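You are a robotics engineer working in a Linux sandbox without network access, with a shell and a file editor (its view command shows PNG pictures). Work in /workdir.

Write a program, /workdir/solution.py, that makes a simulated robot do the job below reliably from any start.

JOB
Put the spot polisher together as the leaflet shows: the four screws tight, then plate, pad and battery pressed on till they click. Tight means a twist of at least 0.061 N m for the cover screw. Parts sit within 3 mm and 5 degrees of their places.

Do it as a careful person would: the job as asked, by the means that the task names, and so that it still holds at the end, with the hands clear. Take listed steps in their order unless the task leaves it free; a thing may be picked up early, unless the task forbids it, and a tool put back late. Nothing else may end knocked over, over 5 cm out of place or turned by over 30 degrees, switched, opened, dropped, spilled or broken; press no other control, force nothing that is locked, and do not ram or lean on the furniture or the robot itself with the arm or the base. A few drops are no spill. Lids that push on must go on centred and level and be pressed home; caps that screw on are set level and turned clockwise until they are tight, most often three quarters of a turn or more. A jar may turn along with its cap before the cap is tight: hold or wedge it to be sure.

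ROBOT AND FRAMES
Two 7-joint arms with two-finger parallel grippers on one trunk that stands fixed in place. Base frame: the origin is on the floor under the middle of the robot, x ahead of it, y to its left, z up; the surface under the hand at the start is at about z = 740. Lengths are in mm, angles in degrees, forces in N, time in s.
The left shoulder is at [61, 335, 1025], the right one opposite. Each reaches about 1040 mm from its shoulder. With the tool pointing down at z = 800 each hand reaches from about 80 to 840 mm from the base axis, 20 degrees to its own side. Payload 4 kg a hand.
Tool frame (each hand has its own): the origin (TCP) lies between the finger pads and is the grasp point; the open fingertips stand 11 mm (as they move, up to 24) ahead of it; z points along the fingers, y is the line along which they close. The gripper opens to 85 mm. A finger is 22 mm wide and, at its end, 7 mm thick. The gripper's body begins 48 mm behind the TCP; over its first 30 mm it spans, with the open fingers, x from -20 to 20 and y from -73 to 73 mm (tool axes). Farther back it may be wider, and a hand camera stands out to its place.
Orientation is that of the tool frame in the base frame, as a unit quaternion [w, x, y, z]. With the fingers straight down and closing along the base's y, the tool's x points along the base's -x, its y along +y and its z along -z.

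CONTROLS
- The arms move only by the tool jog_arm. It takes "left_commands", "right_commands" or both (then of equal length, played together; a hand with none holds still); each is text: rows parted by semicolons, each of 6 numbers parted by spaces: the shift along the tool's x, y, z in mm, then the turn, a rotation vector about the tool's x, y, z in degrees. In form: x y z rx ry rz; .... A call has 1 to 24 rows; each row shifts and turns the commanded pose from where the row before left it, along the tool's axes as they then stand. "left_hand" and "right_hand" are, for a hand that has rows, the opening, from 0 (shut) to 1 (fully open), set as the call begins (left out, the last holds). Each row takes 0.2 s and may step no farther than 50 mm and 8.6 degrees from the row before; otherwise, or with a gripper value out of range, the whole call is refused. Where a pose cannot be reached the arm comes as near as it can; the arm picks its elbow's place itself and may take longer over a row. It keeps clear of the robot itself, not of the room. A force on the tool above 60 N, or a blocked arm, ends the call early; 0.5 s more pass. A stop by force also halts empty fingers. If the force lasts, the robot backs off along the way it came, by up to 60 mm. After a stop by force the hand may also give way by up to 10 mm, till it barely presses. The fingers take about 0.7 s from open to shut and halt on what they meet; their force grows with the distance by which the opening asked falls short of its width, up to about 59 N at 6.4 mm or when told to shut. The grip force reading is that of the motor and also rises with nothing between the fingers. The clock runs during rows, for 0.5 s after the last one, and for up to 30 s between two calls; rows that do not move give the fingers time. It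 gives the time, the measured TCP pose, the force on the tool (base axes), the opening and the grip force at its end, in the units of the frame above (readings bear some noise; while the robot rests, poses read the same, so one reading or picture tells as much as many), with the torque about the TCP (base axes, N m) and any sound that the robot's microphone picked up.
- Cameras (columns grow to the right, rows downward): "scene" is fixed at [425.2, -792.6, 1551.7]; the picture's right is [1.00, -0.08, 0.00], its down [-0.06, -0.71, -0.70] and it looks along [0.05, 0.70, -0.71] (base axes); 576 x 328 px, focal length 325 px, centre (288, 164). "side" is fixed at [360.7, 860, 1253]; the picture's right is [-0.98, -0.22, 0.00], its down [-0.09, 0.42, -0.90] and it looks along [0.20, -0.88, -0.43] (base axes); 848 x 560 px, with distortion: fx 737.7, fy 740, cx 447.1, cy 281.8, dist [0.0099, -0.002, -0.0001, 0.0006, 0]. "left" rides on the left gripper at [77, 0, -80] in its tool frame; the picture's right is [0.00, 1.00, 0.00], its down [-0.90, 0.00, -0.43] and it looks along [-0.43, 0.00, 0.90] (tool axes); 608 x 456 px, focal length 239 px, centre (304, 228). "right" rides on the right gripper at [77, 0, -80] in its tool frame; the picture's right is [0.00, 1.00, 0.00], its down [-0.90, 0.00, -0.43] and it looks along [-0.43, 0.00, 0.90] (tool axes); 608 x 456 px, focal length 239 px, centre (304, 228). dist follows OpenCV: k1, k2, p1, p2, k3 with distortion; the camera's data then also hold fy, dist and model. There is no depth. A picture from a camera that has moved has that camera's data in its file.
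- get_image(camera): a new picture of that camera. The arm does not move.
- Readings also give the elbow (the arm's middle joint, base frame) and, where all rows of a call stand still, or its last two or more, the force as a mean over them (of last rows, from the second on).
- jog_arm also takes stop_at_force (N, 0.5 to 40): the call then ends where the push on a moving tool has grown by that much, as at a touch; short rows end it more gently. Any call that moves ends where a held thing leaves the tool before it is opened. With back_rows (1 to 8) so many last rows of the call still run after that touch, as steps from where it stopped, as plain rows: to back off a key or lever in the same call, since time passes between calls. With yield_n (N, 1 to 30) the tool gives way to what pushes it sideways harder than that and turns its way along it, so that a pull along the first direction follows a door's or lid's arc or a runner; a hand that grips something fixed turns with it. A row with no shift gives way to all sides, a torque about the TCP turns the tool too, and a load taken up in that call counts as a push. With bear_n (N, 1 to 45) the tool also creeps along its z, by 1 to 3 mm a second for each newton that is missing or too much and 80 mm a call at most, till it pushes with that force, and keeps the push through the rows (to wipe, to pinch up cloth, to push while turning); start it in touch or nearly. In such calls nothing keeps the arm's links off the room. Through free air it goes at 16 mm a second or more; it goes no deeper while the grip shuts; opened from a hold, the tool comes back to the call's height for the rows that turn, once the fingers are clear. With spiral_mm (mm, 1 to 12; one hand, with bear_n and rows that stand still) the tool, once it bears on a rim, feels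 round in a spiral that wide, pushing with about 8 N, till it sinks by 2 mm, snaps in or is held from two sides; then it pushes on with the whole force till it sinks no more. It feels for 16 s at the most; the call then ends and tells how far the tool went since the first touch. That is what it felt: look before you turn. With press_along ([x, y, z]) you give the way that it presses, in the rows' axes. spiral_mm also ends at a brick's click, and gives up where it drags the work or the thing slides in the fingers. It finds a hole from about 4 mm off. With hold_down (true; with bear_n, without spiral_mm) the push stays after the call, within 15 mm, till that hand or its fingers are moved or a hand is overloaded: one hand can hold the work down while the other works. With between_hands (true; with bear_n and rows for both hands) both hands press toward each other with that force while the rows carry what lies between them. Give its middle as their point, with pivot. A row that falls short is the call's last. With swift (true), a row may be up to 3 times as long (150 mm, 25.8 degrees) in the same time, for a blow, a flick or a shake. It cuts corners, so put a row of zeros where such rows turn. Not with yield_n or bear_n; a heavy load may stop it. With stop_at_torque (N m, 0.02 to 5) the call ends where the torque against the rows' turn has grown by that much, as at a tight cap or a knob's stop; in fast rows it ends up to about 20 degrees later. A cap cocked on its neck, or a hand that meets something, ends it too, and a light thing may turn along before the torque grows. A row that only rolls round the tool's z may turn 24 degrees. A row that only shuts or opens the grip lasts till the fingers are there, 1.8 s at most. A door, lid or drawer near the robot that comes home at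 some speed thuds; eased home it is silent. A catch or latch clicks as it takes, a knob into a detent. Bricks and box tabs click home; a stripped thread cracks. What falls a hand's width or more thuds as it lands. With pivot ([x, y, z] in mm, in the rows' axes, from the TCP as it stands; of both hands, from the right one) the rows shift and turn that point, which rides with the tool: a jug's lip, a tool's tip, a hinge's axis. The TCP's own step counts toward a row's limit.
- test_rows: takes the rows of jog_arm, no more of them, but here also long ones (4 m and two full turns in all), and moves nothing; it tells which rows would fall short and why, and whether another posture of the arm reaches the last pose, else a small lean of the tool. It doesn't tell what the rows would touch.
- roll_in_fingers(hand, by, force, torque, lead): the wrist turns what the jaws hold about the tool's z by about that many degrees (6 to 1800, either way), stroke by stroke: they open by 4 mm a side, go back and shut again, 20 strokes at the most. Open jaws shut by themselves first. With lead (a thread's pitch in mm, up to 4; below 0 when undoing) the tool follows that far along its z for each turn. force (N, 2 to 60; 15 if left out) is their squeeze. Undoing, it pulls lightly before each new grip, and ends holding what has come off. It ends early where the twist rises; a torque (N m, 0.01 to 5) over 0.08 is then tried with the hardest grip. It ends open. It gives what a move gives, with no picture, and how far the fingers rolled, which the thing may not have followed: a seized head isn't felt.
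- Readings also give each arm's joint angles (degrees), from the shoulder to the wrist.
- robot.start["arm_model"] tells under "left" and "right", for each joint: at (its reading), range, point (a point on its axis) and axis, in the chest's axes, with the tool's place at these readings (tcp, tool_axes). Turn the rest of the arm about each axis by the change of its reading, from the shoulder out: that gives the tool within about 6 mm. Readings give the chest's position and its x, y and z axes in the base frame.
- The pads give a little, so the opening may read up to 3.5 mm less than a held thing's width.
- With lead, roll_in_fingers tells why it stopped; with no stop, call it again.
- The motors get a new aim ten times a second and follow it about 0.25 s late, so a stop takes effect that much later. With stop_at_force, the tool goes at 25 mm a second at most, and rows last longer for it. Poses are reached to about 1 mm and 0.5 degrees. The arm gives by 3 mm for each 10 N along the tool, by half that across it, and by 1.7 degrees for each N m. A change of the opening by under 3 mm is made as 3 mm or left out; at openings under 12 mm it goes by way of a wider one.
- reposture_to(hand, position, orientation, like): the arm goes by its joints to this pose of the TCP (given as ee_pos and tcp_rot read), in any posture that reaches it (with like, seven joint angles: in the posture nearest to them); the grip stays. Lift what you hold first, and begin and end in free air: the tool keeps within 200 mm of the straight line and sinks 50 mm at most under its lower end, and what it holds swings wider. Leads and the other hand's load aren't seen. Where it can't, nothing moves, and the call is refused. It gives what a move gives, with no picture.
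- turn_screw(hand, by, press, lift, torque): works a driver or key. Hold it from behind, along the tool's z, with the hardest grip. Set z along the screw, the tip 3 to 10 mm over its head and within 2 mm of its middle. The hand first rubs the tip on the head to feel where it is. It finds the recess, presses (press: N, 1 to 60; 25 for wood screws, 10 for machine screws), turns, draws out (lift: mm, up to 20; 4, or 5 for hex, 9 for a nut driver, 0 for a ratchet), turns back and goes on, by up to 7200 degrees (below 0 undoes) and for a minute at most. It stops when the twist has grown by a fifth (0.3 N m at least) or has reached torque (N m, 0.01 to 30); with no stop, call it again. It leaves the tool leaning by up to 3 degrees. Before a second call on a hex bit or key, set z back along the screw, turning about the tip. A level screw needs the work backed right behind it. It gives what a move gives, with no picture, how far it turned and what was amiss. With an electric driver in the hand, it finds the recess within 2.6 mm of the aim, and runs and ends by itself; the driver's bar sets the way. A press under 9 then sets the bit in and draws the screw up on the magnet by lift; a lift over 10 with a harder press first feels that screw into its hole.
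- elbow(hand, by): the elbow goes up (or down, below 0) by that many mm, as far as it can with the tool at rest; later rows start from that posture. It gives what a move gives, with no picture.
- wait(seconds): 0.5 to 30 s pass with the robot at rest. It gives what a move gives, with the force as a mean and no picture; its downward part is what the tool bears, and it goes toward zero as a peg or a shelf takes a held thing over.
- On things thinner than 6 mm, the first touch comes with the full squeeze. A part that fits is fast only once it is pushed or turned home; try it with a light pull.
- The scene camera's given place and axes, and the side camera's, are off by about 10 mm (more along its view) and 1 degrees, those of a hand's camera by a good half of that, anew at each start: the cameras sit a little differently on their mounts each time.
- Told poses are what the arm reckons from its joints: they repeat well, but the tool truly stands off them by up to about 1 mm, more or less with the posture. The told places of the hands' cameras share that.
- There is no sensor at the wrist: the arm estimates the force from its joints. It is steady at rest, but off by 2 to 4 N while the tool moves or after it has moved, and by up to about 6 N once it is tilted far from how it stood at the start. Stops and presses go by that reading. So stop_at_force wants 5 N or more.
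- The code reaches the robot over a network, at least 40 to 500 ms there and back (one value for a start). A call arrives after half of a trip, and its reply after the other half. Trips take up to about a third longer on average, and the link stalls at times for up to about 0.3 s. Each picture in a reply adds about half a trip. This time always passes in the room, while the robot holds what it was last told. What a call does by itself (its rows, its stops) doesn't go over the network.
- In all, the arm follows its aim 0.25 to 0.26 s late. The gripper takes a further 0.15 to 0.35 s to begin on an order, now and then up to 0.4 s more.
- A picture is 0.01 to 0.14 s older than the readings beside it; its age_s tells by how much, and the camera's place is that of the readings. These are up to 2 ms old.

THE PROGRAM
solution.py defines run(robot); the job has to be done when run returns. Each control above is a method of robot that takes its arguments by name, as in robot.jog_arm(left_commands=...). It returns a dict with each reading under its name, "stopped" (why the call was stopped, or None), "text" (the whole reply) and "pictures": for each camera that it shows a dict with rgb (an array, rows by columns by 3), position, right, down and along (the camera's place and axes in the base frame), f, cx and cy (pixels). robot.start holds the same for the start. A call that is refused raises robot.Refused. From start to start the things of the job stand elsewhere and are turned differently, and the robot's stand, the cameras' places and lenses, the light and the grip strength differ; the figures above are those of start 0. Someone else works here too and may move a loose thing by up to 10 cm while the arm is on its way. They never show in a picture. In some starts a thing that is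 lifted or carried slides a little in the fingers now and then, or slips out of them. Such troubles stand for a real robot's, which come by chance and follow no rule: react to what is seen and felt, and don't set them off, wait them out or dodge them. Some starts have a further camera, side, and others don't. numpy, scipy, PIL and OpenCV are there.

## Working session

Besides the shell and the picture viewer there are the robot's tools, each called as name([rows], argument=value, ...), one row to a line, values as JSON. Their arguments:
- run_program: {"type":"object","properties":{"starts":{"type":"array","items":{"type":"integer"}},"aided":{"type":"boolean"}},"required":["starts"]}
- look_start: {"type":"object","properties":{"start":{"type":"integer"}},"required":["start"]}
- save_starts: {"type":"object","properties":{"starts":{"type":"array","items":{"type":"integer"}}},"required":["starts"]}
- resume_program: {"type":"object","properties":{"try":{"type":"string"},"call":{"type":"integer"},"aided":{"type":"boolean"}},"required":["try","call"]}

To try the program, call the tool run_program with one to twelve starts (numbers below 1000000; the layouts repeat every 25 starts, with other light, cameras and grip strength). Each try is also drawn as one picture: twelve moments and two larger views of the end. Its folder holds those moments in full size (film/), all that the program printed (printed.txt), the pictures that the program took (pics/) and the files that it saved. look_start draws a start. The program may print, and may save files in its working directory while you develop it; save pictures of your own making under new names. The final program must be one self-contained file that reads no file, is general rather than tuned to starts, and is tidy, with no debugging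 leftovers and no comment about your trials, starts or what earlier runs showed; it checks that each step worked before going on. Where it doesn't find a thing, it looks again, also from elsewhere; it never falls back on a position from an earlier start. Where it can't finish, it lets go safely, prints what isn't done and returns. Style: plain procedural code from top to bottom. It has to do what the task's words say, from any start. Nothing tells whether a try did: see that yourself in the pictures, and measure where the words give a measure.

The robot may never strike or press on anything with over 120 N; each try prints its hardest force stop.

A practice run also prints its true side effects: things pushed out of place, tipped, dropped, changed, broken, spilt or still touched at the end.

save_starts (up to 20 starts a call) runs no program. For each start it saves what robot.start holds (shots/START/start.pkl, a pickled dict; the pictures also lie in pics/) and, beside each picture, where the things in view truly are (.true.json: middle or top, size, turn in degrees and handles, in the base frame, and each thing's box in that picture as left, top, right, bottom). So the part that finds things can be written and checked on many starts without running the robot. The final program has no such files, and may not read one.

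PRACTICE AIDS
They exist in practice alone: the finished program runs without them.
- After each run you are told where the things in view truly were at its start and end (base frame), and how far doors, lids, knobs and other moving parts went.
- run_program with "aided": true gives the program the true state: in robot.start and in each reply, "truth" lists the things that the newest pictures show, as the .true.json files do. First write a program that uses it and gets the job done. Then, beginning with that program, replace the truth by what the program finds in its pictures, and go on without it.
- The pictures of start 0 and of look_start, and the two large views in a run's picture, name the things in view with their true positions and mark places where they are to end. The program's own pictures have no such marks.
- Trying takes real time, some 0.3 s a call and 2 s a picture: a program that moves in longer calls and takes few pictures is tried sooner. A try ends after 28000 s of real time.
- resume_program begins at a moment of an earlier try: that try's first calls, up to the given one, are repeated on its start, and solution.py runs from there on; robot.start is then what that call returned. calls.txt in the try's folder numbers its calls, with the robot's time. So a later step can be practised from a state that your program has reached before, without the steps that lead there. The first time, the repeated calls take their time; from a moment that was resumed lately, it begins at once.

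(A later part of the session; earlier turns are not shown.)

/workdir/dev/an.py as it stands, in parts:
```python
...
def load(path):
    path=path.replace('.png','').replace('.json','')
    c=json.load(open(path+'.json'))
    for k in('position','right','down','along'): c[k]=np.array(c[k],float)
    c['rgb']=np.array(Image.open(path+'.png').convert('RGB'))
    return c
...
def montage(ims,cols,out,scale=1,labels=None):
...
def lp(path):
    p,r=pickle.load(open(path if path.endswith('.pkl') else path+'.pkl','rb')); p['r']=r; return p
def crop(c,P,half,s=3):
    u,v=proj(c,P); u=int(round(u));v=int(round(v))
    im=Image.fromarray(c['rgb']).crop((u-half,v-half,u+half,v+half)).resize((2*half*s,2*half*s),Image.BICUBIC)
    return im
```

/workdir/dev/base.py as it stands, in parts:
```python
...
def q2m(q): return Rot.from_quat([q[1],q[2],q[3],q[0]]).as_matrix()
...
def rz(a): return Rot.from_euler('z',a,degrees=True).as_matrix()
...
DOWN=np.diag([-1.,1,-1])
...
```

View /workdir/tmp/a.png

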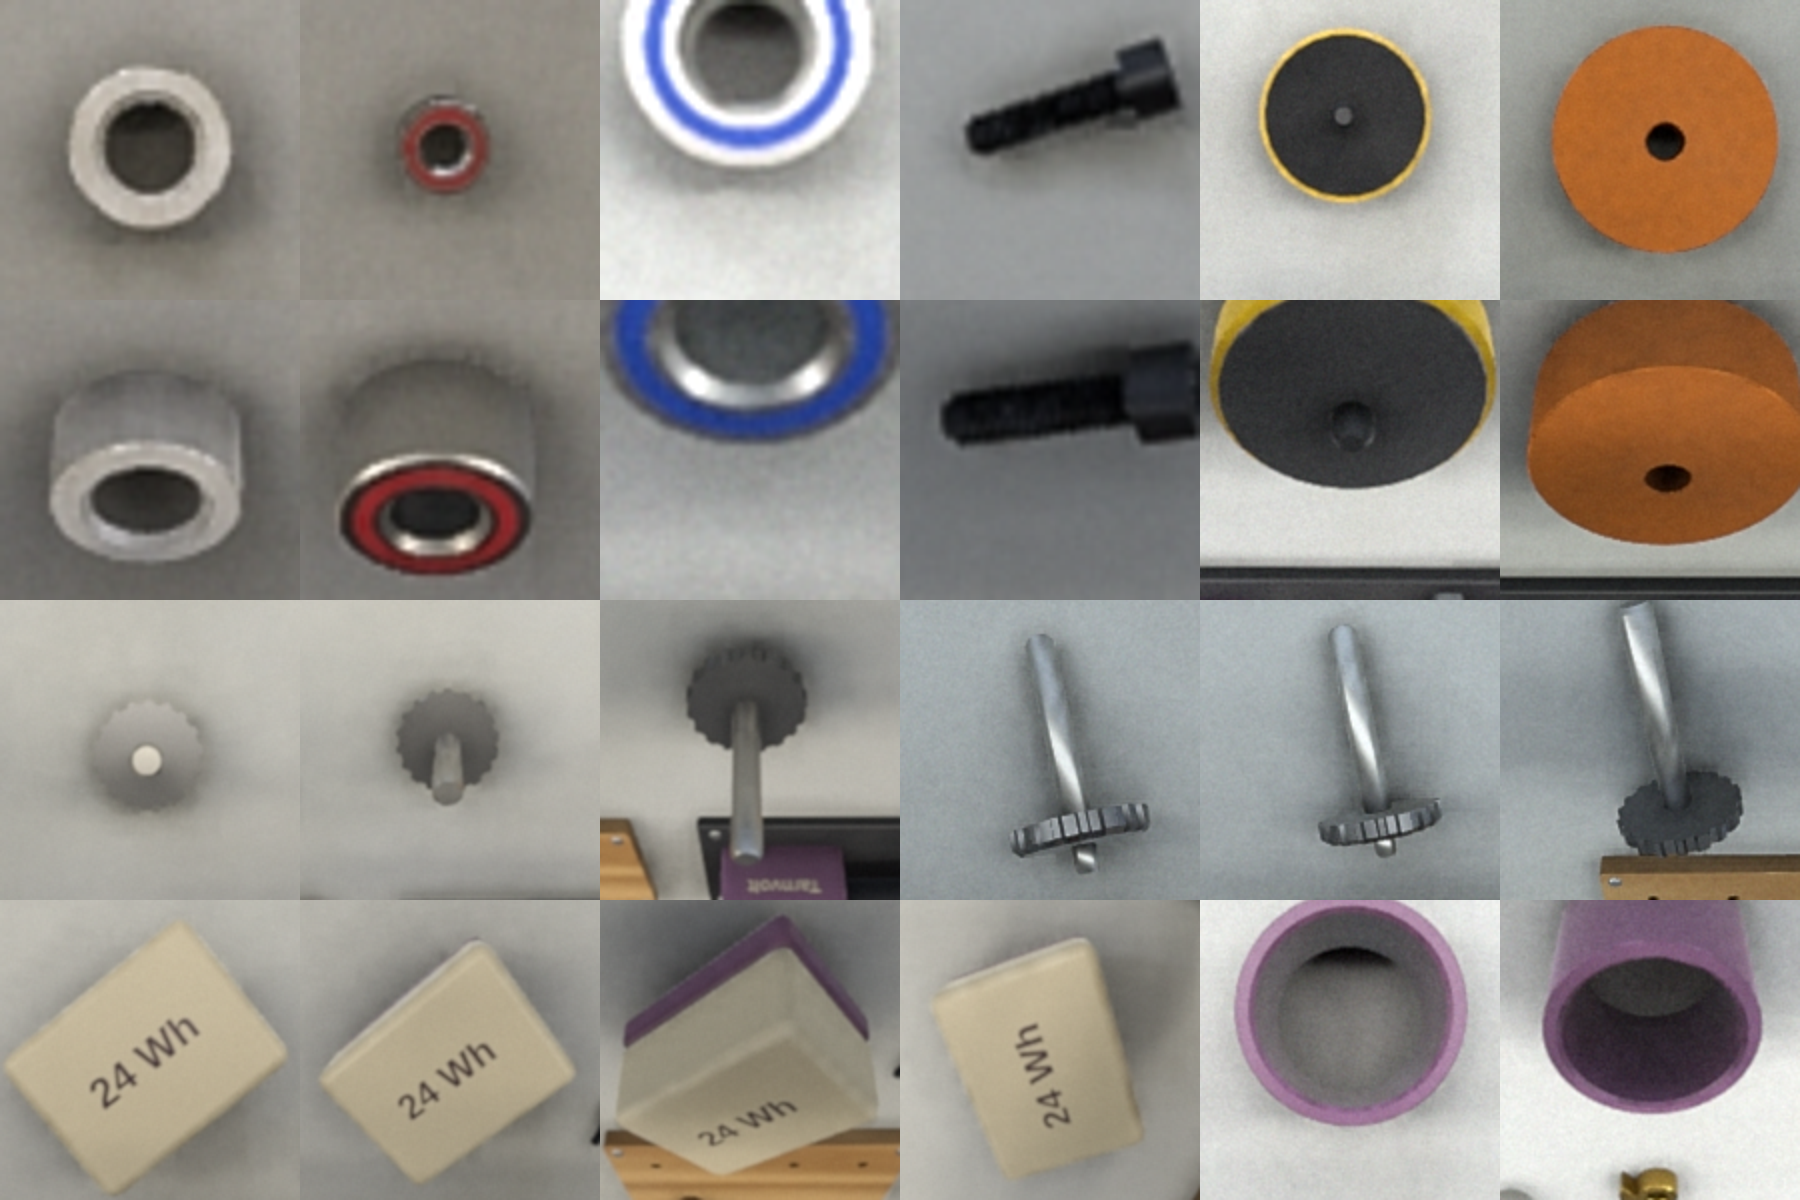

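View /workdir/tmp/b.png

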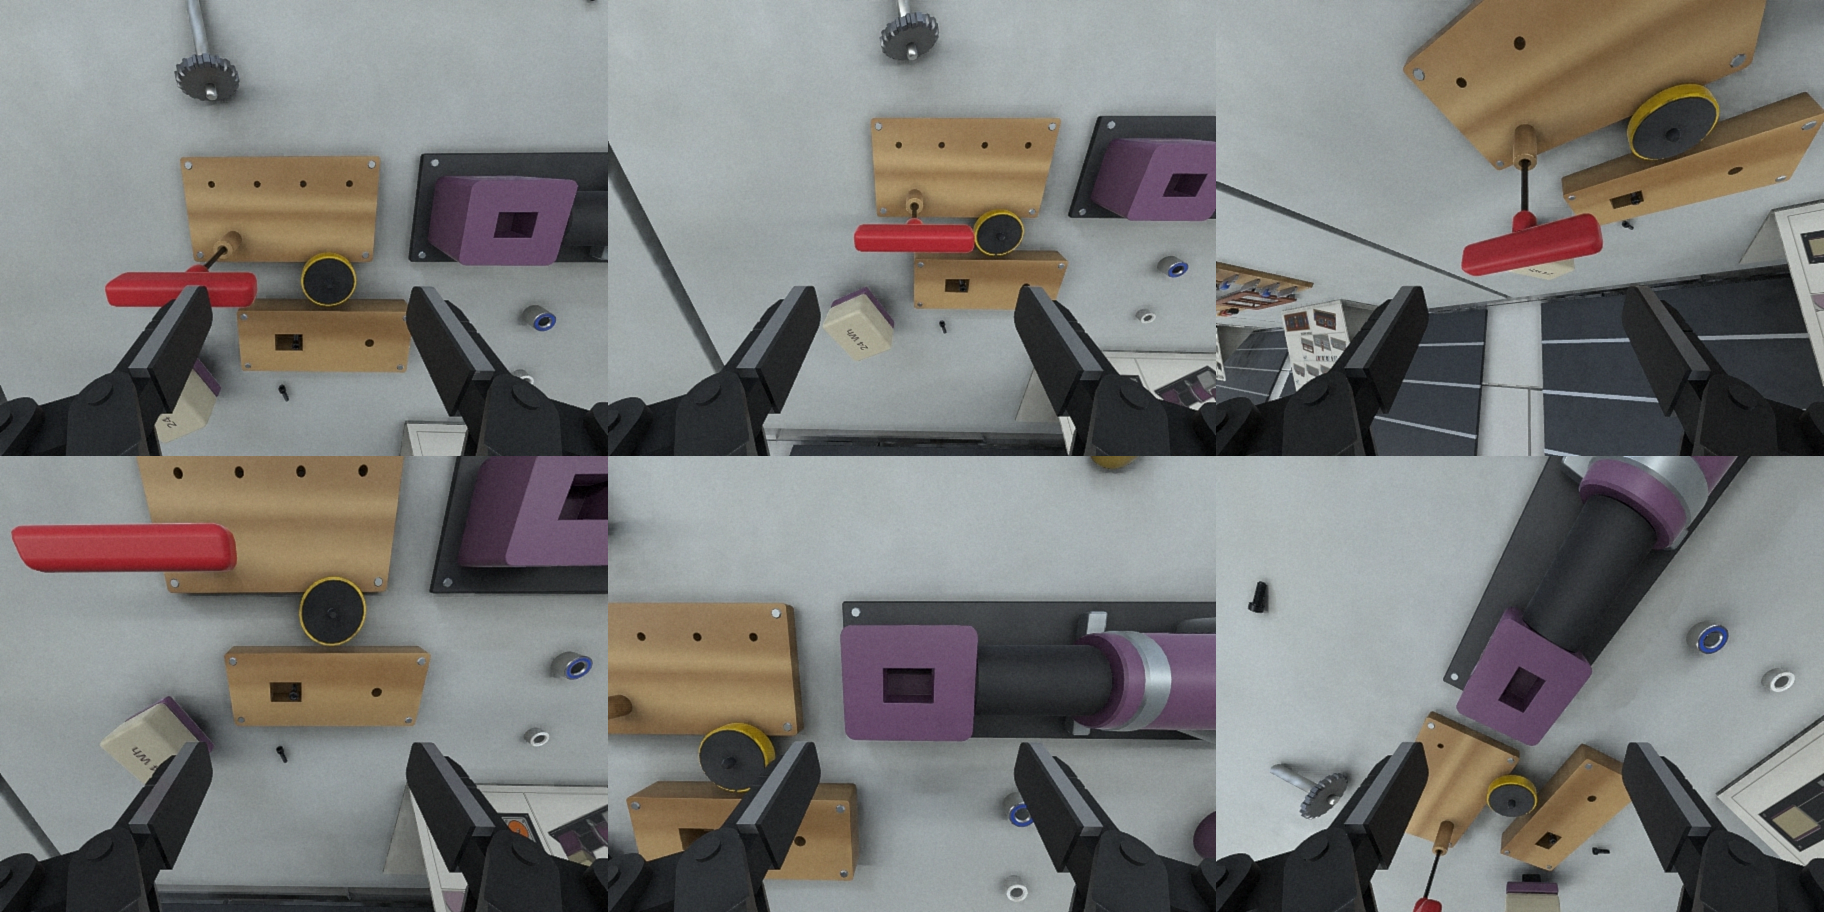

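```bash
cd /workdir; python3 - <<'E'
import sys; sys.path.insert(0,'dev')
from an import *
from base import *
for s in range(40):
    d=pickle.load(open(f'shots/{s}/start.pkl','rb'))
    o=''
    for h in('left','right'):
        c=d['pictures'][h];R=q2m(d[h+'_tcp_rot']);p=np.array(d[h+'_ee_pos'])
        o+=f" | {np.round(p)} cam {np.round(R.T@(c['position']-p))} al {np.round(R.T@c['along'],2)} f {c['f']:.0f}"+(' dist' if 'dist' in c else '')+f" j7 {d[h+'_joint angles'][6]:.0f}"
    print(s,o)
E
```

```text
0  | [ 444.  120. 1065.] cam [ 77.  -1. -80.] al [-0.43 -0.    0.9 ] f 239 j7 142 | [ 419. -188. 1071.] cam [ 79.  -0. -80.] al [-0.43 -0.    0.9 ] f 239 j7 146
1  | [ 412.  205. 1090.] cam [ 76.   0. -80.] al [-0.43  0.    0.9 ] f 239 j7 154 | [ 448. -104. 1046.] cam [ 76.  -1. -80.] al [-0.43  0.    0.9 ] f 239 j7 139
2  | [ 481.  252. 1041.] cam [ 77.   0. -80.] al [-0.43  0.    0.9 ] f 239 j7 161 | [ 433. -156. 1069.] cam [ 76.   1. -80.] al [-0.43 -0.    0.9 ] f 239 j7 142
3  | [ 497.  218. 1035.] cam [ 76.  -0. -80.] al [-0.43  0.    0.9 ] f 239 j7 148 | [ 528. -125. 1027.] cam [ 77.  -1. -80.] al [-0.43 -0.    0.9 ] f 239 j7 141
4  | [ 423.  180. 1111.] cam [ 77.   1. -80.] al [-0.43 -0.    0.9 ] f 239 j7 150 | [ 415. -198. 1104.] cam [ 76.   1. -80.] al [-0.43 -0.    0.9 ] f 239 j7 138
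5  | [ 454.  299. 1077.] cam [ 78.   0. -80.] al [-0.43  0.    0.9 ] f 239 j7 135 | [ 438. -139. 1111.] cam [ 76.   2. -80.] al [-0.43 -0.    0.9 ] f 239 j7 144
6  | [ 514.  358. 1022.] cam [ 77.  -0. -80.] al [-0.43 -0.    0.9 ] f 239 j7 -156 | [ 522. -149. 1018.] cam [ 76.  -1. -75.] al [-0.43  0.    0.9 ] f 239 j7 144
7  | [ 470.  273. 1037.] cam [ 76.   0. -80.] al [-0.43 -0.    0.9 ] f 239 j7 126 | [ 502. -209. 1028.] cam [ 77.  -2. -80.] al [-0.43 -0.    0.9 ] f 239 j7 144
8  | [ 416.  194. 1104.] cam [ 76.   0. -80.] al [-0.43  0.    0.9 ] f 239 j7 135 | [ 520. -156. 1033.] cam [ 76.  -2. -80.] al [-0.43  0.    0.9 ] f 239 j7 143
9  | [ 421.  345. 1088.] cam [ 77.  -1. -80.] al [-0.43  0.    0.9 ] f 239 j7 130 | [ 373.  -54. 1049.] cam [ 78.  -0. -80.] al [-0.43  0.    0.9 ] f 239 j7 136
10  | [ 442.  127. 1062.] cam [ 77.   1. -80.] al [-0.43 -0.    0.9 ] f 239 j7 138 | [ 485. -246. 1012.] cam [ 76.   1. -79.] al [-0.43 -0.    0.9 ] f 239 j7 139
11  | [ 436.  149. 1109.] cam [ 77.  -1. -80.] al [-0.43 -0.    0.9 ] f 239 j7 146 | [ 504. -202. 1042.] cam [ 78.   0. -79.] al [-0.43 -0.    0.9 ] f 239 j7 143
12  | [ 462.  286. 1068.] cam [ 77.   1. -80.] al [-0.43  0.    0.9 ] f 239 j7 129 | [ 435. -150. 1098.] cam [ 76.  -0. -80.] al [-0.43  0.    0.9 ] f 239 j7 146
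13  | [ 499.  370. 1049.] cam [ 77.  -1. -80.] al [-0.43  0.    0.9 ] f 239 j7 -151 | [ 449.  -98. 1073.] cam [ 79.   0. -80.] al [-0.43  0.    0.9 ] f 239 j7 141
14  | [ 426.  174. 1071.] cam [ 76.   0. -80.] al [-0.43 -0.    0.9 ] f 239 j7 149 | [ 424. -178. 1077.] cam [ 76.  -1. -80.] al [-0.43 -0.    0.9 ] f 239 j7 144
15  | [ 508.  367. 1036.] cam [ 78.  -0. -80.] al [-0.43  0.    0.9 ] f 239 j7 -148 | [ 531. -118. 1026.] cam [ 78.   1. -80.] al [-0.43  0.    0.9 ] f 239 j7 142
16  | [ 477.  350. 1068.] cam [ 76.  -0. -80.] al [-0.43  0.    0.9 ] f 239 j7 -154 | [ 450.  -94. 1049.] cam [ 77.  -2. -80.] al [-0.43 -0.    0.9 ] f 239 j7 141
17  | [ 494.  225. 1015.] cam [ 77.   1. -80.] al [-0.43  0.    0.9 ] f 239 j7 154 | [ 414. -200. 1097.] cam [ 76.   0. -80.] al [-0.43  0.    0.9 ] f 239 j7 138
18  | [ 492.  231. 1061.] cam [ 76.  -0. -80.] al [-0.43 -0.    0.9 ] f 239 j7 153 | [ 444. -124. 1041.] cam [ 77.  -2. -80.] al [-0.43 -0.    0.9 ] f 239 j7 140
19  | [ 454.   73. 1049.] cam [ 77.   1. -80.] al [-0.43 -0.    0.9 ] f 239 j7 141 | [ 446. -311. 1080.] cam [ 76.   1. -80.] al [-0.43 -0.    0.9 ] f 239 j7 143
20  | [ 482.  405. 1111.] cam [ 78.   0. -80.] al [-0.43 -0.    0.9 ] f 239 j7 -161 | [ 501. -505. 1042.] cam [ 76.   2. -80.] al [-0.43 -0.    0.9 ] f 239 j7 -140
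21  | [ 441.  131. 1061.] cam [ 76.   1. -80.] al [-0.43  0.    0.9 ] f 239 j7 144 | [ 392. -241. 1110.] cam [ 75.  -1. -80.] al [-0.43 -0.    0.9 ] f 239 j7 135
22  | [ 523.  149. 1034.] cam [ 78.   0. -80.] al [-0.43 -0.    0.9 ] f 239 j7 145 | [ 402. -226. 1090.] cam [ 77.   2. -79.] al [-0.43  0.    0.9 ] f 239 j7 143
23  | [ 419.  346. 1076.] cam [ 76.   0. -80.] al [-0.43  0.    0.9 ] f 239 j7 134 | [ 521. -155. 1014.] cam [ 76.  -1. -79.] al [-0.43  0.    0.9 ] f 239 j7 143
24  | [ 447.  109. 1060.] cam [ 77.   0. -80.] al [-0.43 -0.    0.9 ] f 239 j7 143 | [ 408. -212. 1106.] cam [ 76.  -1. -80.] al [-0.43 -0.    0.9 ] f 239 j7 141
25  | [ 434.  152. 1064.] cam [ 76.   0. -80.] al [-0.43  0.    0.9 ] f 239 j7 142 | [ 474. -268. 1034.] cam [ 76.  -1. -80.] al [-0.43  0.    0.9 ] f 239 j7 141
26  | [ 494.  227. 1065.] cam [ 78.  -0. -80.] al [-0.43  0.    0.9 ] f 239 j7 150 | [ 532. -111. 1021.] cam [ 78.   1. -80.] al [-0.43 -0.    0.9 ] f 239 j7 142
27  | [ 469.  273. 1080.] cam [ 77.   1. -80.] al [-0.43 -0.    0.9 ] f 239 j7 158 | [ 521. -154. 1024.] cam [ 75.   0. -80.] al [-0.43 -0.    0.9 ] f 239 j7 143
28  | [ 409.  210. 1092.] cam [ 77.  -1. -80.] al [-0.43  0.    0.9 ] f 239 j7 132 | [ 497. -219. 1010.] cam [ 78.   0. -80.] al [-0.43  0.    0.9 ] f 239 j7 143
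29  | [ 423.  180. 1072.] cam [ 77.   0. -80.] al [-0.43  0.    0.9 ] f 239 j7 152 | [ 506. -199. 1005.] cam [ 75.   1. -80.] al [-0.43 -0.    0.9 ] f 239 j7 141
30  | [ 490.  235. 1034.] cam [ 77.  -0. -80.] al [-0.43 -0.    0.9 ] f 239 j7 154 | [ 439. -136. 1042.] cam [ 78.   0. -80.] al [-0.43 -0.    0.9 ] f 239 j7 141
31  | [ 477.  260. 1070.] cam [ 77.  -1. -80.] al [-0.43  0.    0.9 ] f 239 j7 164 | [ 530. -121. 1013.] cam [ 78.  -1. -80.] al [-0.43 -0.    0.9 ] f 239 j7 143
32  | [ 430.  163. 1076.] cam [ 76.   0. -80.] al [-0.43  0.    0.9 ] f 239 j7 142 | [ 430. -163. 1092.] cam [ 76.  -2. -80.] al [-0.43  0.    0.9 ] f 239 j7 144
33  | [ 428.  168. 1061.] cam [ 77.   1. -80.] al [-0.43  0.    0.9 ] f 239 j7 147 | [ 488. -238. 1059.] cam [ 75.   1. -80.] al [-0.43  0.    0.9 ] f 239 j7 144
34  | [ 512.  351. 1027.] cam [ 76.  -0. -80.] al [-0.43 -0.    0.9 ] f 239 j7 -157 | [ 453.  -78. 1032.] cam [ 77.  -2. -80.] al [-0.43  0.    0.9 ] f 239 j7 138
35  | [ 443.  125. 1037.] cam [ 77.  -0. -80.] al [-0.43 -0.    0.9 ] f 239 j7 142 | [ 488. -239. 1057.] cam [ 76.  -1. -80.] al [-0.43  0.    0.9 ] f 239 j7 142
36  | [ 502.  210. 1058.] cam [ 76.   1. -80.] al [-0.43 -0.    0.9 ] f 239 j7 153 | [ 428. -169. 1111.] cam [ 76.  -1. -80.] al [-0.43 -0.    0.9 ] f 239 j7 149
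37  | [ 470.  272. 1096.] cam [ 77.  -1. -80.] al [-0.43 -0.    0.9 ] f 239 j7 147 | [ 427. -169. 1103.] cam [ 78.   1. -79.] al [-0.43 -0.    0.9 ] f 239 j7 143
38  | [ 430.  332. 1091.] cam [ 78.   1. -80.] al [-0.43 -0.    0.9 ] f 239 j7 142 | [ 376.  -16. 1044.] cam [ 76.   2. -80.] al [-0.43 -0.    0.9 ] f 239 j7 135
39  | [ 482.  252. 1074.] cam [ 76.  -1. -80.] al [-0.43 -0.    0.9 ] f 239 j7 152 | [ 445. -118. 1087.] cam [ 78.  -1. -80.] al [-0.43 -0.    0.9 ] f 239 j7 141
```

```bash
cd /workdir; cat > dev/meas.py <<'E'
import sys; sys.path.insert(0,'dev')
from an import *
from base import q2m,rz,ry,rx,DOWN,Rot
from scipy.ndimage import map_coordinates
from scipy.optimize import least_squares
MR=np.array([[0,1,0],[-0.9026,0,-0.4305],[-0.4305,0,0.9026]]).T
MP=np.array([77,0,-80.])
def mkview(path,h):
    c=lp(path); r=c['r']
    Rc=np.stack([c['right'],c['down'],c['along']],1); Rc=Rot.from_matrix(Rc).as_matrix()
    return dict(img=cv2.GaussianBlur(c['rgb'].astype(np.float32),(0,0),0.6),rgb=c['rgb'],Rc=Rc,pc=c['position'],f=c['f'],R=q2m(r[h+'_tcp_rot']),p=np.array(r[h+'_ee_pos']),r=r)
def cam(v,cal):
    return v['pc']+v['Rc']@cal[:3], v['Rc']@Rot.from_rotvec(cal[3:6],degrees=True).as_matrix(), v['f']*(1+cal[6]/100)
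def pj(v,cal,P):
    p,R,f=cam(v,cal); d=(P-p)@R
    return np.array([303.5,227.5])+f*d[...,:2]/d[...,2:]
def circ(c,r,n=40,a0=0,a1=360):
    a=np.radians(np.linspace(a0,a1,n,endpoint=False))
    return np.array(c)+r*np.stack([np.cos(a),np.sin(a),0*a],1),np.stack([-np.sin(a),np.cos(a),0*a],1)
def seg(p,q,n=12):
    p=np.array(p,float);q=np.array(q,float);t=(np.arange(n)+.5)/n
    return p+t[:,None]*(q-p),np.tile((q-p)/np.linalg.norm(q-p),(n,1))
def rect(c,hx,hy,gap=5):
    c=np.array(c,float)
    return cat([seg(c+[s*hx,-hy+gap,0],c+[s*hx,hy-gap,0]) for s in(1,-1)]+[seg(c+[-hx+gap,s*hy,0],c+[hx-gap,s*hy,0]) for s in(1,-1)])
def cat(l): return np.concatenate([a for a,b in l]),np.concatenate([b for a,b in l])
def place(PT,c,yaw,R=None):
    R=rz(yaw) if R is None else R
    return PT[0]@R.T+c,PT[1]@R.T
def search(v,cal,P,T,reach):
    u=pj(v,cal,P);t=pj(v,cal,P+.1*T)-u;t/=np.linalg.norm(t,axis=1)[:,None];n=np.stack([-t[:,1],t[:,0]],1)
    s=np.arange(-reach-1,reach+1.01,.25)
    q=u[:,None]+s[None,:,None]*n[:,None]
    pr=np.stack([map_coordinates(v['img'][...,k],[q[...,1],q[...,0]],order=1,mode='nearest') for k in range(3)],-1)
    g=np.linalg.norm(pr[:,4:]-pr[:,:-4],axis=-1);s=s[2:-2]
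    k=np.argmax(g*np.exp(-.5*(s/reach)**2),1)
    w=g**4*np.exp(-.5*((s[None]-s[k][:,None])/.8)**2)
    off=(w*s).sum(1)/(w.sum(1)+1e-9)
    return u+off[:,None]*n,n,np.minimum(g[np.arange(len(k)),k]/15,1)*(u[:,0]>3)*(u[:,0]<604)*(u[:,1]>3)*(u[:,1]<452)
def solve(jobs,x,free,reaches=(6,4,3,2,1.5,1.5),prior={}):
    # jobs: list of (view, calfn(x), modelfn(x,eye))
    x=dict(x)
    for reach in reaches:
        ts=[search(v,cf(x),*mf(x,cam(v,cf(x))[0]),reach) for v,cf,mf in jobs]
        def res(z):
            y=dict(x);y.update(zip(free,z))
            return np.concatenate([((pj(v,cf(y),mf(y,cam(v,cf(y))[0])[0])-u)*n).sum(1)*w for (v,cf,mf),(u,n,w) in zip(jobs,ts)]+[np.array([(y[k]-m)/s for k,(m,s) in prior.items()])])
        o=least_squares(res,[x[k] for k in free],loss='cauchy',f_scale=reach/4,max_nfev=8,x_scale=1.0)
        x.update(zip(free,o.x))
    print('median res',np.median(abs(o.fun)).round(3),{k:round(float(x[k]),2) for k in free})
    return x
def show(v,cal,P,s=4,pad=12):
    u=pj(v,cal,P);lo=np.floor(u.min(0)-pad).astype(int);hi=np.ceil(u.max(0)+pad).astype(int)
    s=min(s,440/max(hi-lo))
    im=Image.fromarray(v['rgb']).crop((*lo,*hi));im=im.resize((int(im.width*s),int(im.height*s)),Image.BICUBIC);d=ImageDraw.Draw(im)
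    for a,b in (u-lo+.5)*s: d.point((a,b),fill=(255,0,0)); d.point((a+1,b),fill=(0,255,0))
    return im
E
python3 - <<'E'
import sys; sys.path.insert(0,'dev')
from meas import *
D='runs/006_start0/'
H=[mkview(D+f'H{i}','left') for i in range(5)]
C=[mkview(D+f'cover{i}g','left') for i in range(5)]
# coarse points by dark blobs
def blobs(v):
    g=v['img'].mean(2); b=cv2.morphologyEx(g,cv2.MORPH_CLOSE,cv2.getStructuringElement(cv2.MORPH_ELLIPSE,(27,27)))
    m=(g<.6*b).astype(np.uint8); n,l,st,ce=cv2.connectedComponentsWithStats(m)
    return np.array([ce[i] for i in range(1,n) if 15<st[i,4]<400 and st[i,4]>.6*st[i,2]*st[i,3]])
sq=np.array([[1,1,0],[1,-1,0],[-1,-1,0],[-1,1,0]])*1.
def pts(z): return [np.array(z[7:10])+sq*z[10]@rz(z[11]).T,np.array(z[12:15])+sq*z[10]@rz(z[15]).T]
z=np.array([0,0,0,0,0,0,0,580,35,800,26.5,0,452,208,745,15.])
B=[[blobs(v) for v in H],[blobs(v) for v in C]]
for it in range(4):
    def res(z):
        o=[]
        for P,V,BB in zip(pts(z),(H,C),B):
            for v,b in zip(V,BB):
                u=pj(v,z[:7],P); d=u[:,None]-b[None]; k=np.linalg.norm(d,axis=2).argmin(1); o.append(d[range(4),k].ravel())
        return np.r_[np.concatenate(o),z[6]*10]
    o=least_squares(res,z,loss='cauchy',f_scale=8/2**it); z=o.x
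print(z.round(2)); print(o.fun[:-1].reshape(-1,8).round(1))
np.save('tmp/cal0L.npy',z)
E
```

```text
Traceback (most recent call last):
  File "<stdin>", line 4, in <module>
  File "/workdir/dev/meas.py", line 11, in mkview
    return dict(img=cv2.GaussianBlur(c['rgb'].astype(np.float32),(0,0),0.6),rgb=c['rgb'],Rc=Rc,pc=c['position'],f=c['f'],R=q2m(r[h+'_tcp_rot']),p=np.array(r[h+'_ee_pos']),r=r)
                                                                                                                               ~^^^^^^^^^^^^^^
KeyError: 'left_tcp_rot'
```

```bash
cd /workdir; python3 - <<'E'
import sys; sys.path.insert(0,'dev')
from an import *
c=lp('runs/006_start0/H0'); print({k:(v if k!='truth' else len(v)) for k,v in c['r'].items()}); print({k:v for k,v in c.items() if k not in('r','rgb')})
E
sed -i "s/,R=q2m(r\[h+'_tcp_rot'\]),p=np.array(r\[h+'_ee_pos'\]),r=r)/,r=r)/" dev/meas.py
cat > tmp/cal0.py <<'E'
import sys; sys.path.insert(0,'dev')
from meas import *
D='runs/006_start0/'
H=[mkview(D+f'H{i}','left') for i in range(5)]
C=[mkview(D+f'cover{i}g','left') for i in range(5)]
def blobs(v):
    g=v['img'].mean(2); b=cv2.morphologyEx(g,cv2.MORPH_CLOSE,cv2.getStructuringElement(cv2.MORPH_ELLIPSE,(27,27)))
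    m=(g<.6*b).astype(np.uint8); n,l,st,ce=cv2.connectedComponentsWithStats(m)
    return np.array([ce[i] for i in range(1,n) if 15<st[i,4]<400 and st[i,4]>.6*st[i,2]*st[i,3]])
sq=np.array([[1,1,0],[1,-1,0],[-1,-1,0],[-1,1,0]])*1.
def pts(z): return [np.array(z[7:10])+sq*z[10]@rz(z[11]).T,np.array(z[12:15])+sq*z[10]@rz(z[15]).T]
z=np.array([0,0,0,0,0,0,0,580,35,800,26.5,0,452,208,745,15.])
B=[[blobs(v) for v in H],[blobs(v) for v in C]]
for it in range(4):
    def res(z):
        o=[]
        for P,V,BB in zip(pts(z),(H,C),B):
            for v,b in zip(V,BB):
                u=pj(v,z[:7],P); d=u[:,None]-b[None]; k=np.linalg.norm(d,axis=2).argmin(1); o.append(d[range(4),k].ravel())
        return np.r_[np.concatenate(o),z[6]*10]
    o=least_squares(res,z,loss='cauchy',f_scale=8/2**it); z=o.x
print(z.round(2)); print(o.fun[:-1].reshape(-1,8).round(1))
np.save('tmp/cal0L.npy',z)
E
python3 tmp/cal0.py
```

```text
{'stopped': None, 'text': 'taken', 'taken': '', 'truth': 16}
{'position': array([520.5,  35.2, 928.3]), 'right': array([-3.0e-04,  1.0e+00, -5.1e-03]), 'down': array([0.9035, 0.0025, 0.4287]), 'along': array([ 0.4287, -0.0044, -0.9034]), 'f': 239.1, 'cx': 304.0, 'cy': 228.0, 'age_s': 0.082}
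[-5.1000e-01  1.4700e+00 -1.1550e+01  5.0000e-02  9.0000e-02  2.8000e-01
 -0.0000e+00  5.8022e+02  3.9160e+01  8.0239e+02  2.7340e+01  1.0000e-01
  4.5245e+02  2.0667e+02  7.4530e+02  1.5380e+01]
[[-0.2 -0.3 -0.  -0.1 -0.   0.1 -0.2  0.2]
 [ 0.1  0.4 -0.   0.2 -0.1 -0.1  0.1 -0.1]
 [ 0.1 -0.1 -0.4  0.   0.2 -0.2  0.2 -0.3]
 [-0.1  0.1 -0.3  0.1  0.  -0.   0.1  0.2]
 [-0.2  0.1  0.2 -0.5  0.4 -0.3 -0.   0.1]
 [ 0.1 -0.1 -0.  -0.1  0.  -0.2 -0.1 -0.1]
 [ 0.1 -0.   0.3 -0.   0.5  0.1  0.4  0.2]
 [-0.3  0.1 -0.1 -0.1 -0.6 -0.  -0.3  0.2]
 [ 0.2 -0.1  0.  -0.1  0.2 -0.2  0.  -0.2]
 [-0.   0.5 -0.   0.2 -0.1  0.1 -0.1  0.2]]
```

```bash
cd /workdir; cat > tmp/m1.py <<'E'
import sys; sys.path.insert(0,'dev')
from meas import *
D='runs/006_start0/'
z=np.load('tmp/cal0L.npy')
H=[mkview(D+f'H{i}','left') for i in range(5)]
C=[mkview(D+f'cover{i}g','left') for i in range(5)]
x=dict(zip('c0 c1 c2 c3 c4 c5 c6 hx hy hz s hyaw cx cy cz cyaw'.split(),z))
cf=lambda x:np.array([x['c%d'%i] for i in range(7)])
sq=np.array([[1,1,0],[1,-1,0],[-1,-1,0],[-1,1,0]])*1.
x.update(hr=2.8,out=38,rimz=3,rin=34,cav=23,cavz=-14,pk=10,cr=2.9,co=33.3,r1=22,z1=7,r2=15,z2=17,r3=11.5,r4=6,z4=7)
def far(PT,c,eye,sg=1):
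    P,T=PT; d=(eye-c)[:2]; d/=np.linalg.norm(d)+1e-9
    return P,T
def hm(x,eye):
    return place(cat([circ(q*x['s'],x['hr'],16) for q in sq]+[rect([0,0,x['rimz']],x['out'],x['out'],7),rect([0,0,x['rimz']],x['rin'],x['rin']),circ([0,0,0],x['cav']),circ([0,0,x['cavz']],x['pk'])]),[x['hx'],x['hy'],x['hz']],x['hyaw'])
def cm(x,eye):
    return place(cat([circ(q*x['s'],x['cr'],16) for q in sq]+[rect([0,0,0],x['co'],x['co']),circ([0,0,x['z1']],x['r1']),circ([0,0,x['z2']],x['r2']),circ([0,0,x['z2']],x['r3']),circ([0,0,x['z4']],x['r4'])]),[x['cx'],x['cy'],x['cz']],x['cyaw'])
jobs=[(v,cf,hm) for v in H]+[(v,cf,cm) for v in C]
x=solve(jobs,x,'hr out rimz rin cav cavz pk cr co r1 z1 r2 z2 r3 r4 z4'.split(),(5,4,3,2))
x=solve(jobs,x,[k for k in x if k!='c6'],(2,1.5,1.5))
pickle.dump(x,open('tmp/x0.pkl','wb'))
montage([show(v,cf(x),m(x,None)[0]) for v,_,m in [jobs[i] for i in(0,1,3,4,5,6,7,9)]],4,'tmp/a.png')
E
python3 tmp/m1.py
```

```text
median res 0.217 {'hr': 2.78, 'out': 38.27, 'rimz': 2.99, 'rin': 34.52, 'cav': 24.25, 'cavz': -14.29, 'pk': 10.16, 'cr': 2.93, 'co': 33.94, 'r1': 22.97, 'z1': 4.29, 'r2': 15.81, 'z2': 16.27, 'r3': 12.31, 'r4': 5.89, 'z4': 8.43}
median res 0.189 {'c0': -0.16, 'c1': 1.12, 'c2': -12.12, 'c3': -0.1, 'c4': -0.04, 'c5': 0.25, 'hx': 580.3, 'hy': 39.15, 'hz': 802.36, 's': 27.44, 'hyaw': 0.12, 'cx': 452.49, 'cy': 206.65, 'cz': 745.19, 'cyaw': 15.38, 'hr': 2.78, 'out': 38.44, 'rimz': 2.99, 'rin': 34.69, 'cav': 24.37, 'cavz': -14.37, 'pk': 10.23, 'cr': 2.95, 'co': 34.12, 'r1': 23.07, 'z1': 4.11, 'r2': 15.87, 'z2': 16.23, 'r3': 12.46, 'r4': 5.92, 'z4': 8.32}
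```

View /workdir/tmp/a.png

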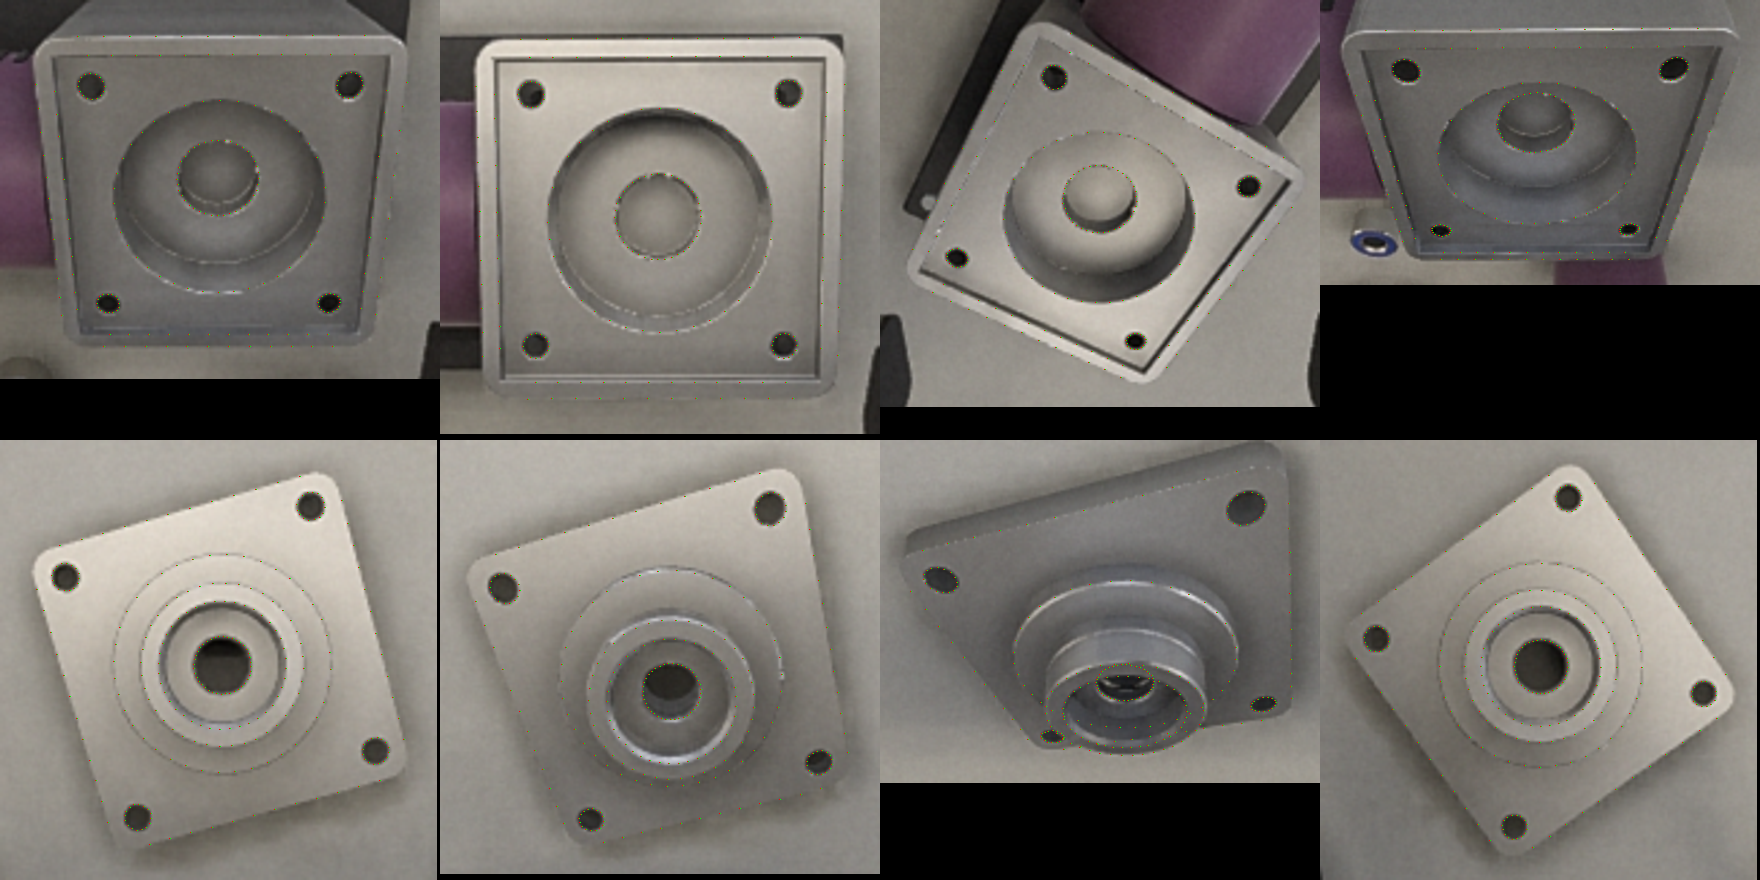

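```bash
cd /workdir; cat > tmp/m2.py <<'E'
import sys; sys.path.insert(0,'dev')
from meas import *
cf=lambda x:np.array([x['c%d'%i] for i in range(7)])
CAL=['c%d'%i for i in range(6)]
def c0(*a): return dict(zip(CAL+['c6'],list(a)+[0]*(7-len(a))))
pri={'c0':(0,5),'c1':(0,5),'c2':(0,8),'c3':(0,.3),'c4':(0,.3),'c5':(0,.3)}
ims=[]
def job(D,names,h,x,model,free,start=(14,10,7,5,3),first=None):
    V=[mkview(D+n,h) for n in names]
    jobs=[(v,cf,model) for v in V]
    x=solve(jobs,x,first or ['x','y','c0','c1','c2'],start,pri)
    x=solve(jobs,x,free,(3,2,1.5,1.5),pri)
    for v in (V[0],V[2]): ims.append(show(v,cf(x),model(x,cam(v,cf(x))[0])[0],8).resize((300,300)))
    return x
def near(x,eye,r,z,half=70):
    a=np.degrees(np.arctan2(eye[1]-x['y'],eye[0]-x['x']))
    return circ([x['x'],x['y'],z],r,16,a-half,a+half)
def ring(x,eye): return cat([circ([x['x'],x['y'],x['z']],x[k]) for k in x if k[0]=='r'])
D='runs/006_start0/'
print('spacer');job(D,[f'spacer{i}s' for i in range(5)],'left',dict(c0(0,1,-11),x=615,y=224,z=749,r0=9,r1=5.3),ring,['x','y','z','r0','r1','c0','c1'],(5,3),['x','y'])
print('red');job(D,[f'bearing{i}s' for i in range(5)],'left',dict(c0(0,1,-11),x=677,y=361,z=752,r0=8.5,r1=6,r2=4.2),ring,['x','y','z','r0','r1','r2','c0','c1'],(5,3),['x','y'])
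def cw(x,eye):
    return place(cat([circ([0,0,0],x['rh'],30,50,310),circ([0,0,0],x['rb'],20),circ([0,0,0],x['ro'],24,-62,62),seg([x['a'],9,0],[x['a'],17,0],6),seg([x['a'],-9,0],[x['a'],-17,0],6)]),[x['x'],x['y'],x['z']],x['yaw'])
print('cw');xr=job(D,[f'counterweight{i}b' for i in range(5)],'right',dict(c0(),x=403.5,y=-50,z=752,yaw=177,rh=11,rb=5.5,ro=20,a=8),cw,['x','y','yaw','rh','rb','ro','a']+CAL)
D='runs/006_start6/'
print('shroud');x6=job(D,[f'shroud{i}h' for i in range(5)],'left',dict(c0(0,8,0),x=372,y=178,z=782,r0=28,r1=24),ring,['x','y','r0','r1']+CAL)
k6={k:x6[k] for k in CAL+['c6']}
print('blue');job(D,[f'bearing{i}l' for i in range(5)],'left',dict(k6,x=523,y=102,z=754,r0=9.8,r1=7.5,r2=5.3),ring,['x','y','z','r0','r1','r2'],(5,3),['x','y'])
def plate(x,eye): return cat([circ([x['x'],x['y'],x['z']],x['r0']),circ([x['x'],x['y'],x['zp']],x['rp'],12)])
print('plate');job(D,[f'plate{i}b' for i in range(3)],'left',dict(k6,x=466,y=-2,z=763,r0=23.5,zp=771,rp=3),plate,['x','y','z','r0'],(5,3),['x','y','z'])
D='runs/006_start15/'
print('pad');x15=job(D,[f'pad{i}s' for i in range(5)],'left',dict(c0(),x=487,y=35,z=762,r0=28,r1=4.5),ring,['x','y','r0','r1']+CAL)
def bat(x,eye): return place(rect([0,0,0],x['a'],x['b']),[x['x'],x['y'],x['z']],x['yaw'])
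print('bat');xb=job(D,[f'pack{i}s' for i in range(5)],'right',dict(c0(),x=483,y=-257,z=797,yaw=128,a=34,b=25),bat,['x','y','yaw','a','b']+CAL)
def gear(x,eye): return cat([circ([x['x'],x['y'],x['z']],x['r0']),circ([x['x'],x['y'],x['zp']],x['rp'],12)])
print('gear');job(D,[f'gear{i}s' for i in range(5)],'right',dict({k:xb[k] for k in CAL+['c6']},x=492,y=-100,z=757,r0=21,zp=819,rp=4.5),gear,['x','y','z','r0','zp','rp'],(5,3),['x','y'])
montage(ims,6,'tmp/a.png')
E
python3 tmp/m2.py | awk 'NR%3!=2'
```

```text
spacer
median res 0.182 {'x': 615.18, 'y': 223.42, 'z': 748.39, 'r0': 9.04, 'r1': 5.25, 'c0': -0.3, 'c1': 1.41}
red
median res 0.297 {'x': 677.35, 'y': 359.23, 'z': 751.56, 'r0': 8.43, 'r1': 4.39, 'r2': 4.39, 'c0': -0.65, 'c1': 1.51}
cw
median res 0.244 {'x': 401.9, 'y': -50.27, 'yaw': 176.73, 'rh': 10.62, 'rb': 6.21, 'ro': 19.44, 'a': 7.93, 'c0': -3.34, 'c1': 2.51, 'c2': 2.89, 'c3': -0.04, 'c4': 0.78, 'c5': -0.08}
shroud
median res 0.26 {'x': 371.87, 'y': 176.71, 'r0': 27.51, 'r1': 24.06, 'c0': -0.85, 'c1': 6.37, 'c2': 22.29, 'c3': -0.62, 'c4': 0.04, 'c5': -0.78}
blue
median res 0.536 {'x': 522.86, 'y': 101.43, 'z': 753.77, 'r0': 9.49, 'r1': 6.83, 'r2': 6.52}
plate
median res 0.198 {'x': 466.02, 'y': -2.84, 'z': 762.99, 'r0': 23.0}
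pad
median res 0.143 {'x': 486.57, 'y': 35.14, 'r0': 27.23, 'r1': 4.57, 'c0': -4.04, 'c1': 0.86, 'c2': 7.24, 'c3': -0.01, 'c4': 0.36, 'c5': 0.01}
bat
median res 0.232 {'x': 482.16, 'y': -256.56, 'yaw': 128.15, 'a': 34.84, 'b': 26.37, 'c0': 1.51, 'c1': -2.08, 'c2': -8.37, 'c3': 0.03, 'c4': -0.04, 'c5': -0.02}
gear
median res 0.371 {'x': 491.51, 'y': -99.42, 'z': 753.9, 'r0': 22.69, 'zp': 819.9, 'rp': 4.05}
```

View /workdir/tmp/a.png

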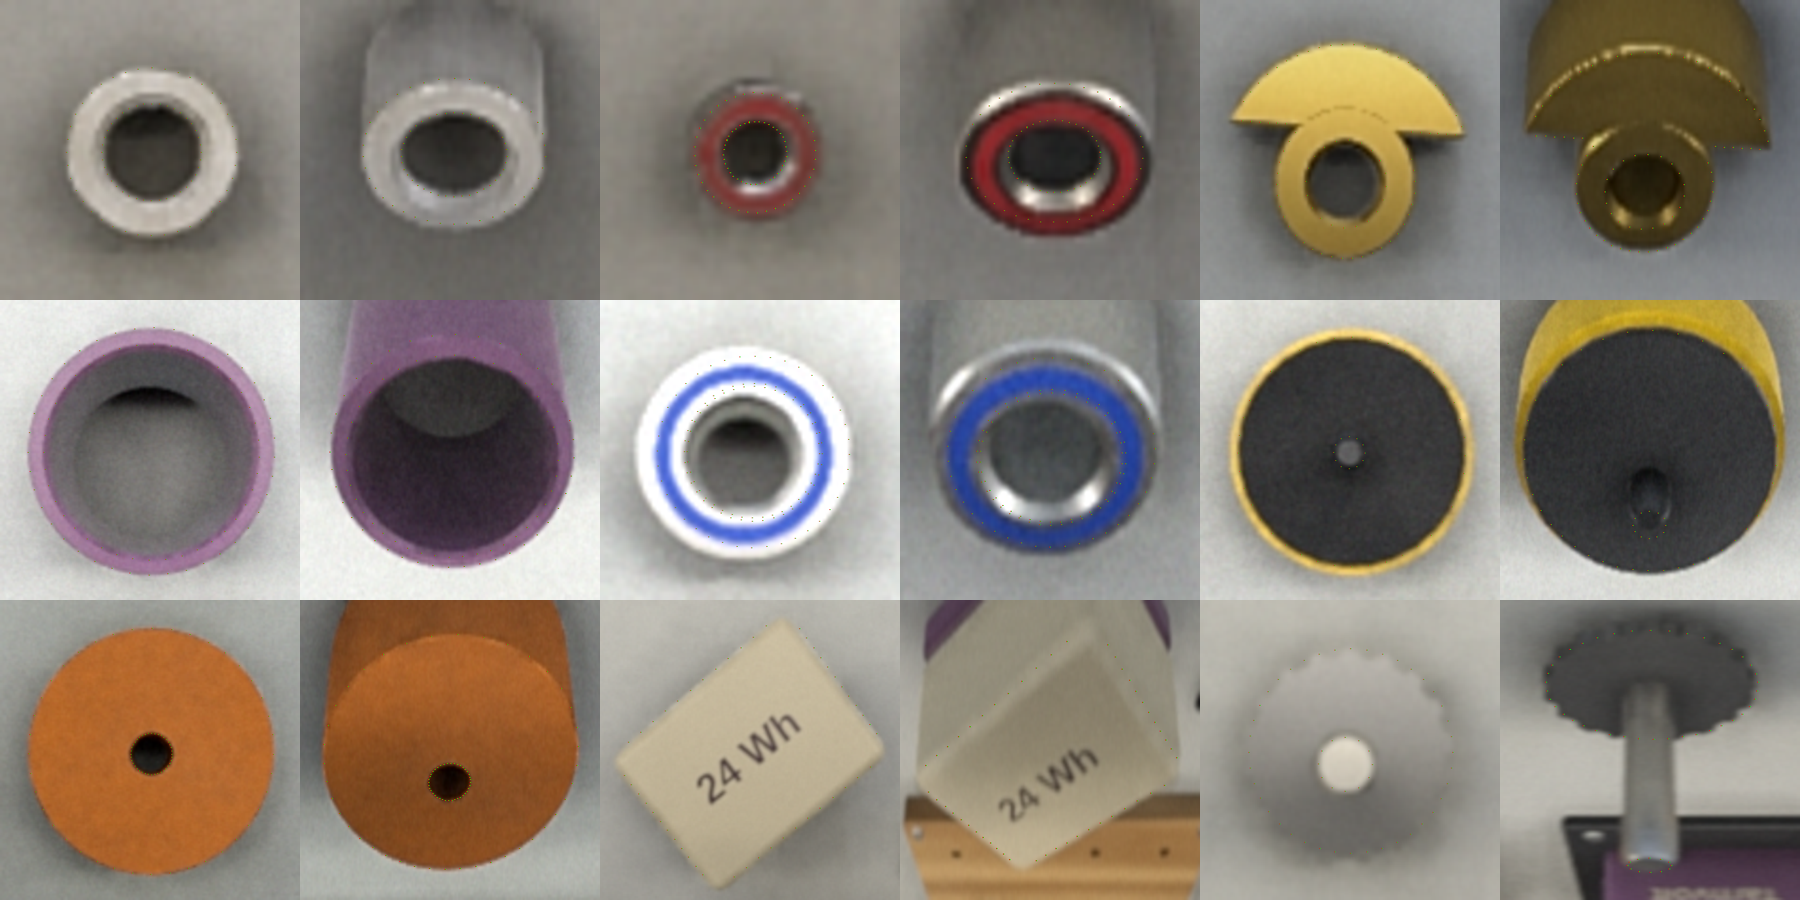

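```bash
cd /workdir; python3 - <<'E'
import sys; sys.path.insert(0,'dev')
from an import *
ims=[];lab=[]
for s,h in [(0,'left'),(0,'right'),(6,'left'),(15,'right'),(31,'left'),(25,'left')]:
    a=load(f'shots/{s}/pics/000_{h}')['rgb'][220:]
    ims.append((255*(a/255.)**.6).astype(np.uint8));lab.append(f'{s}{h}')
montage(ims,3,'tmp/a.png',labels=lab)
E
```

```text
(no output)
```

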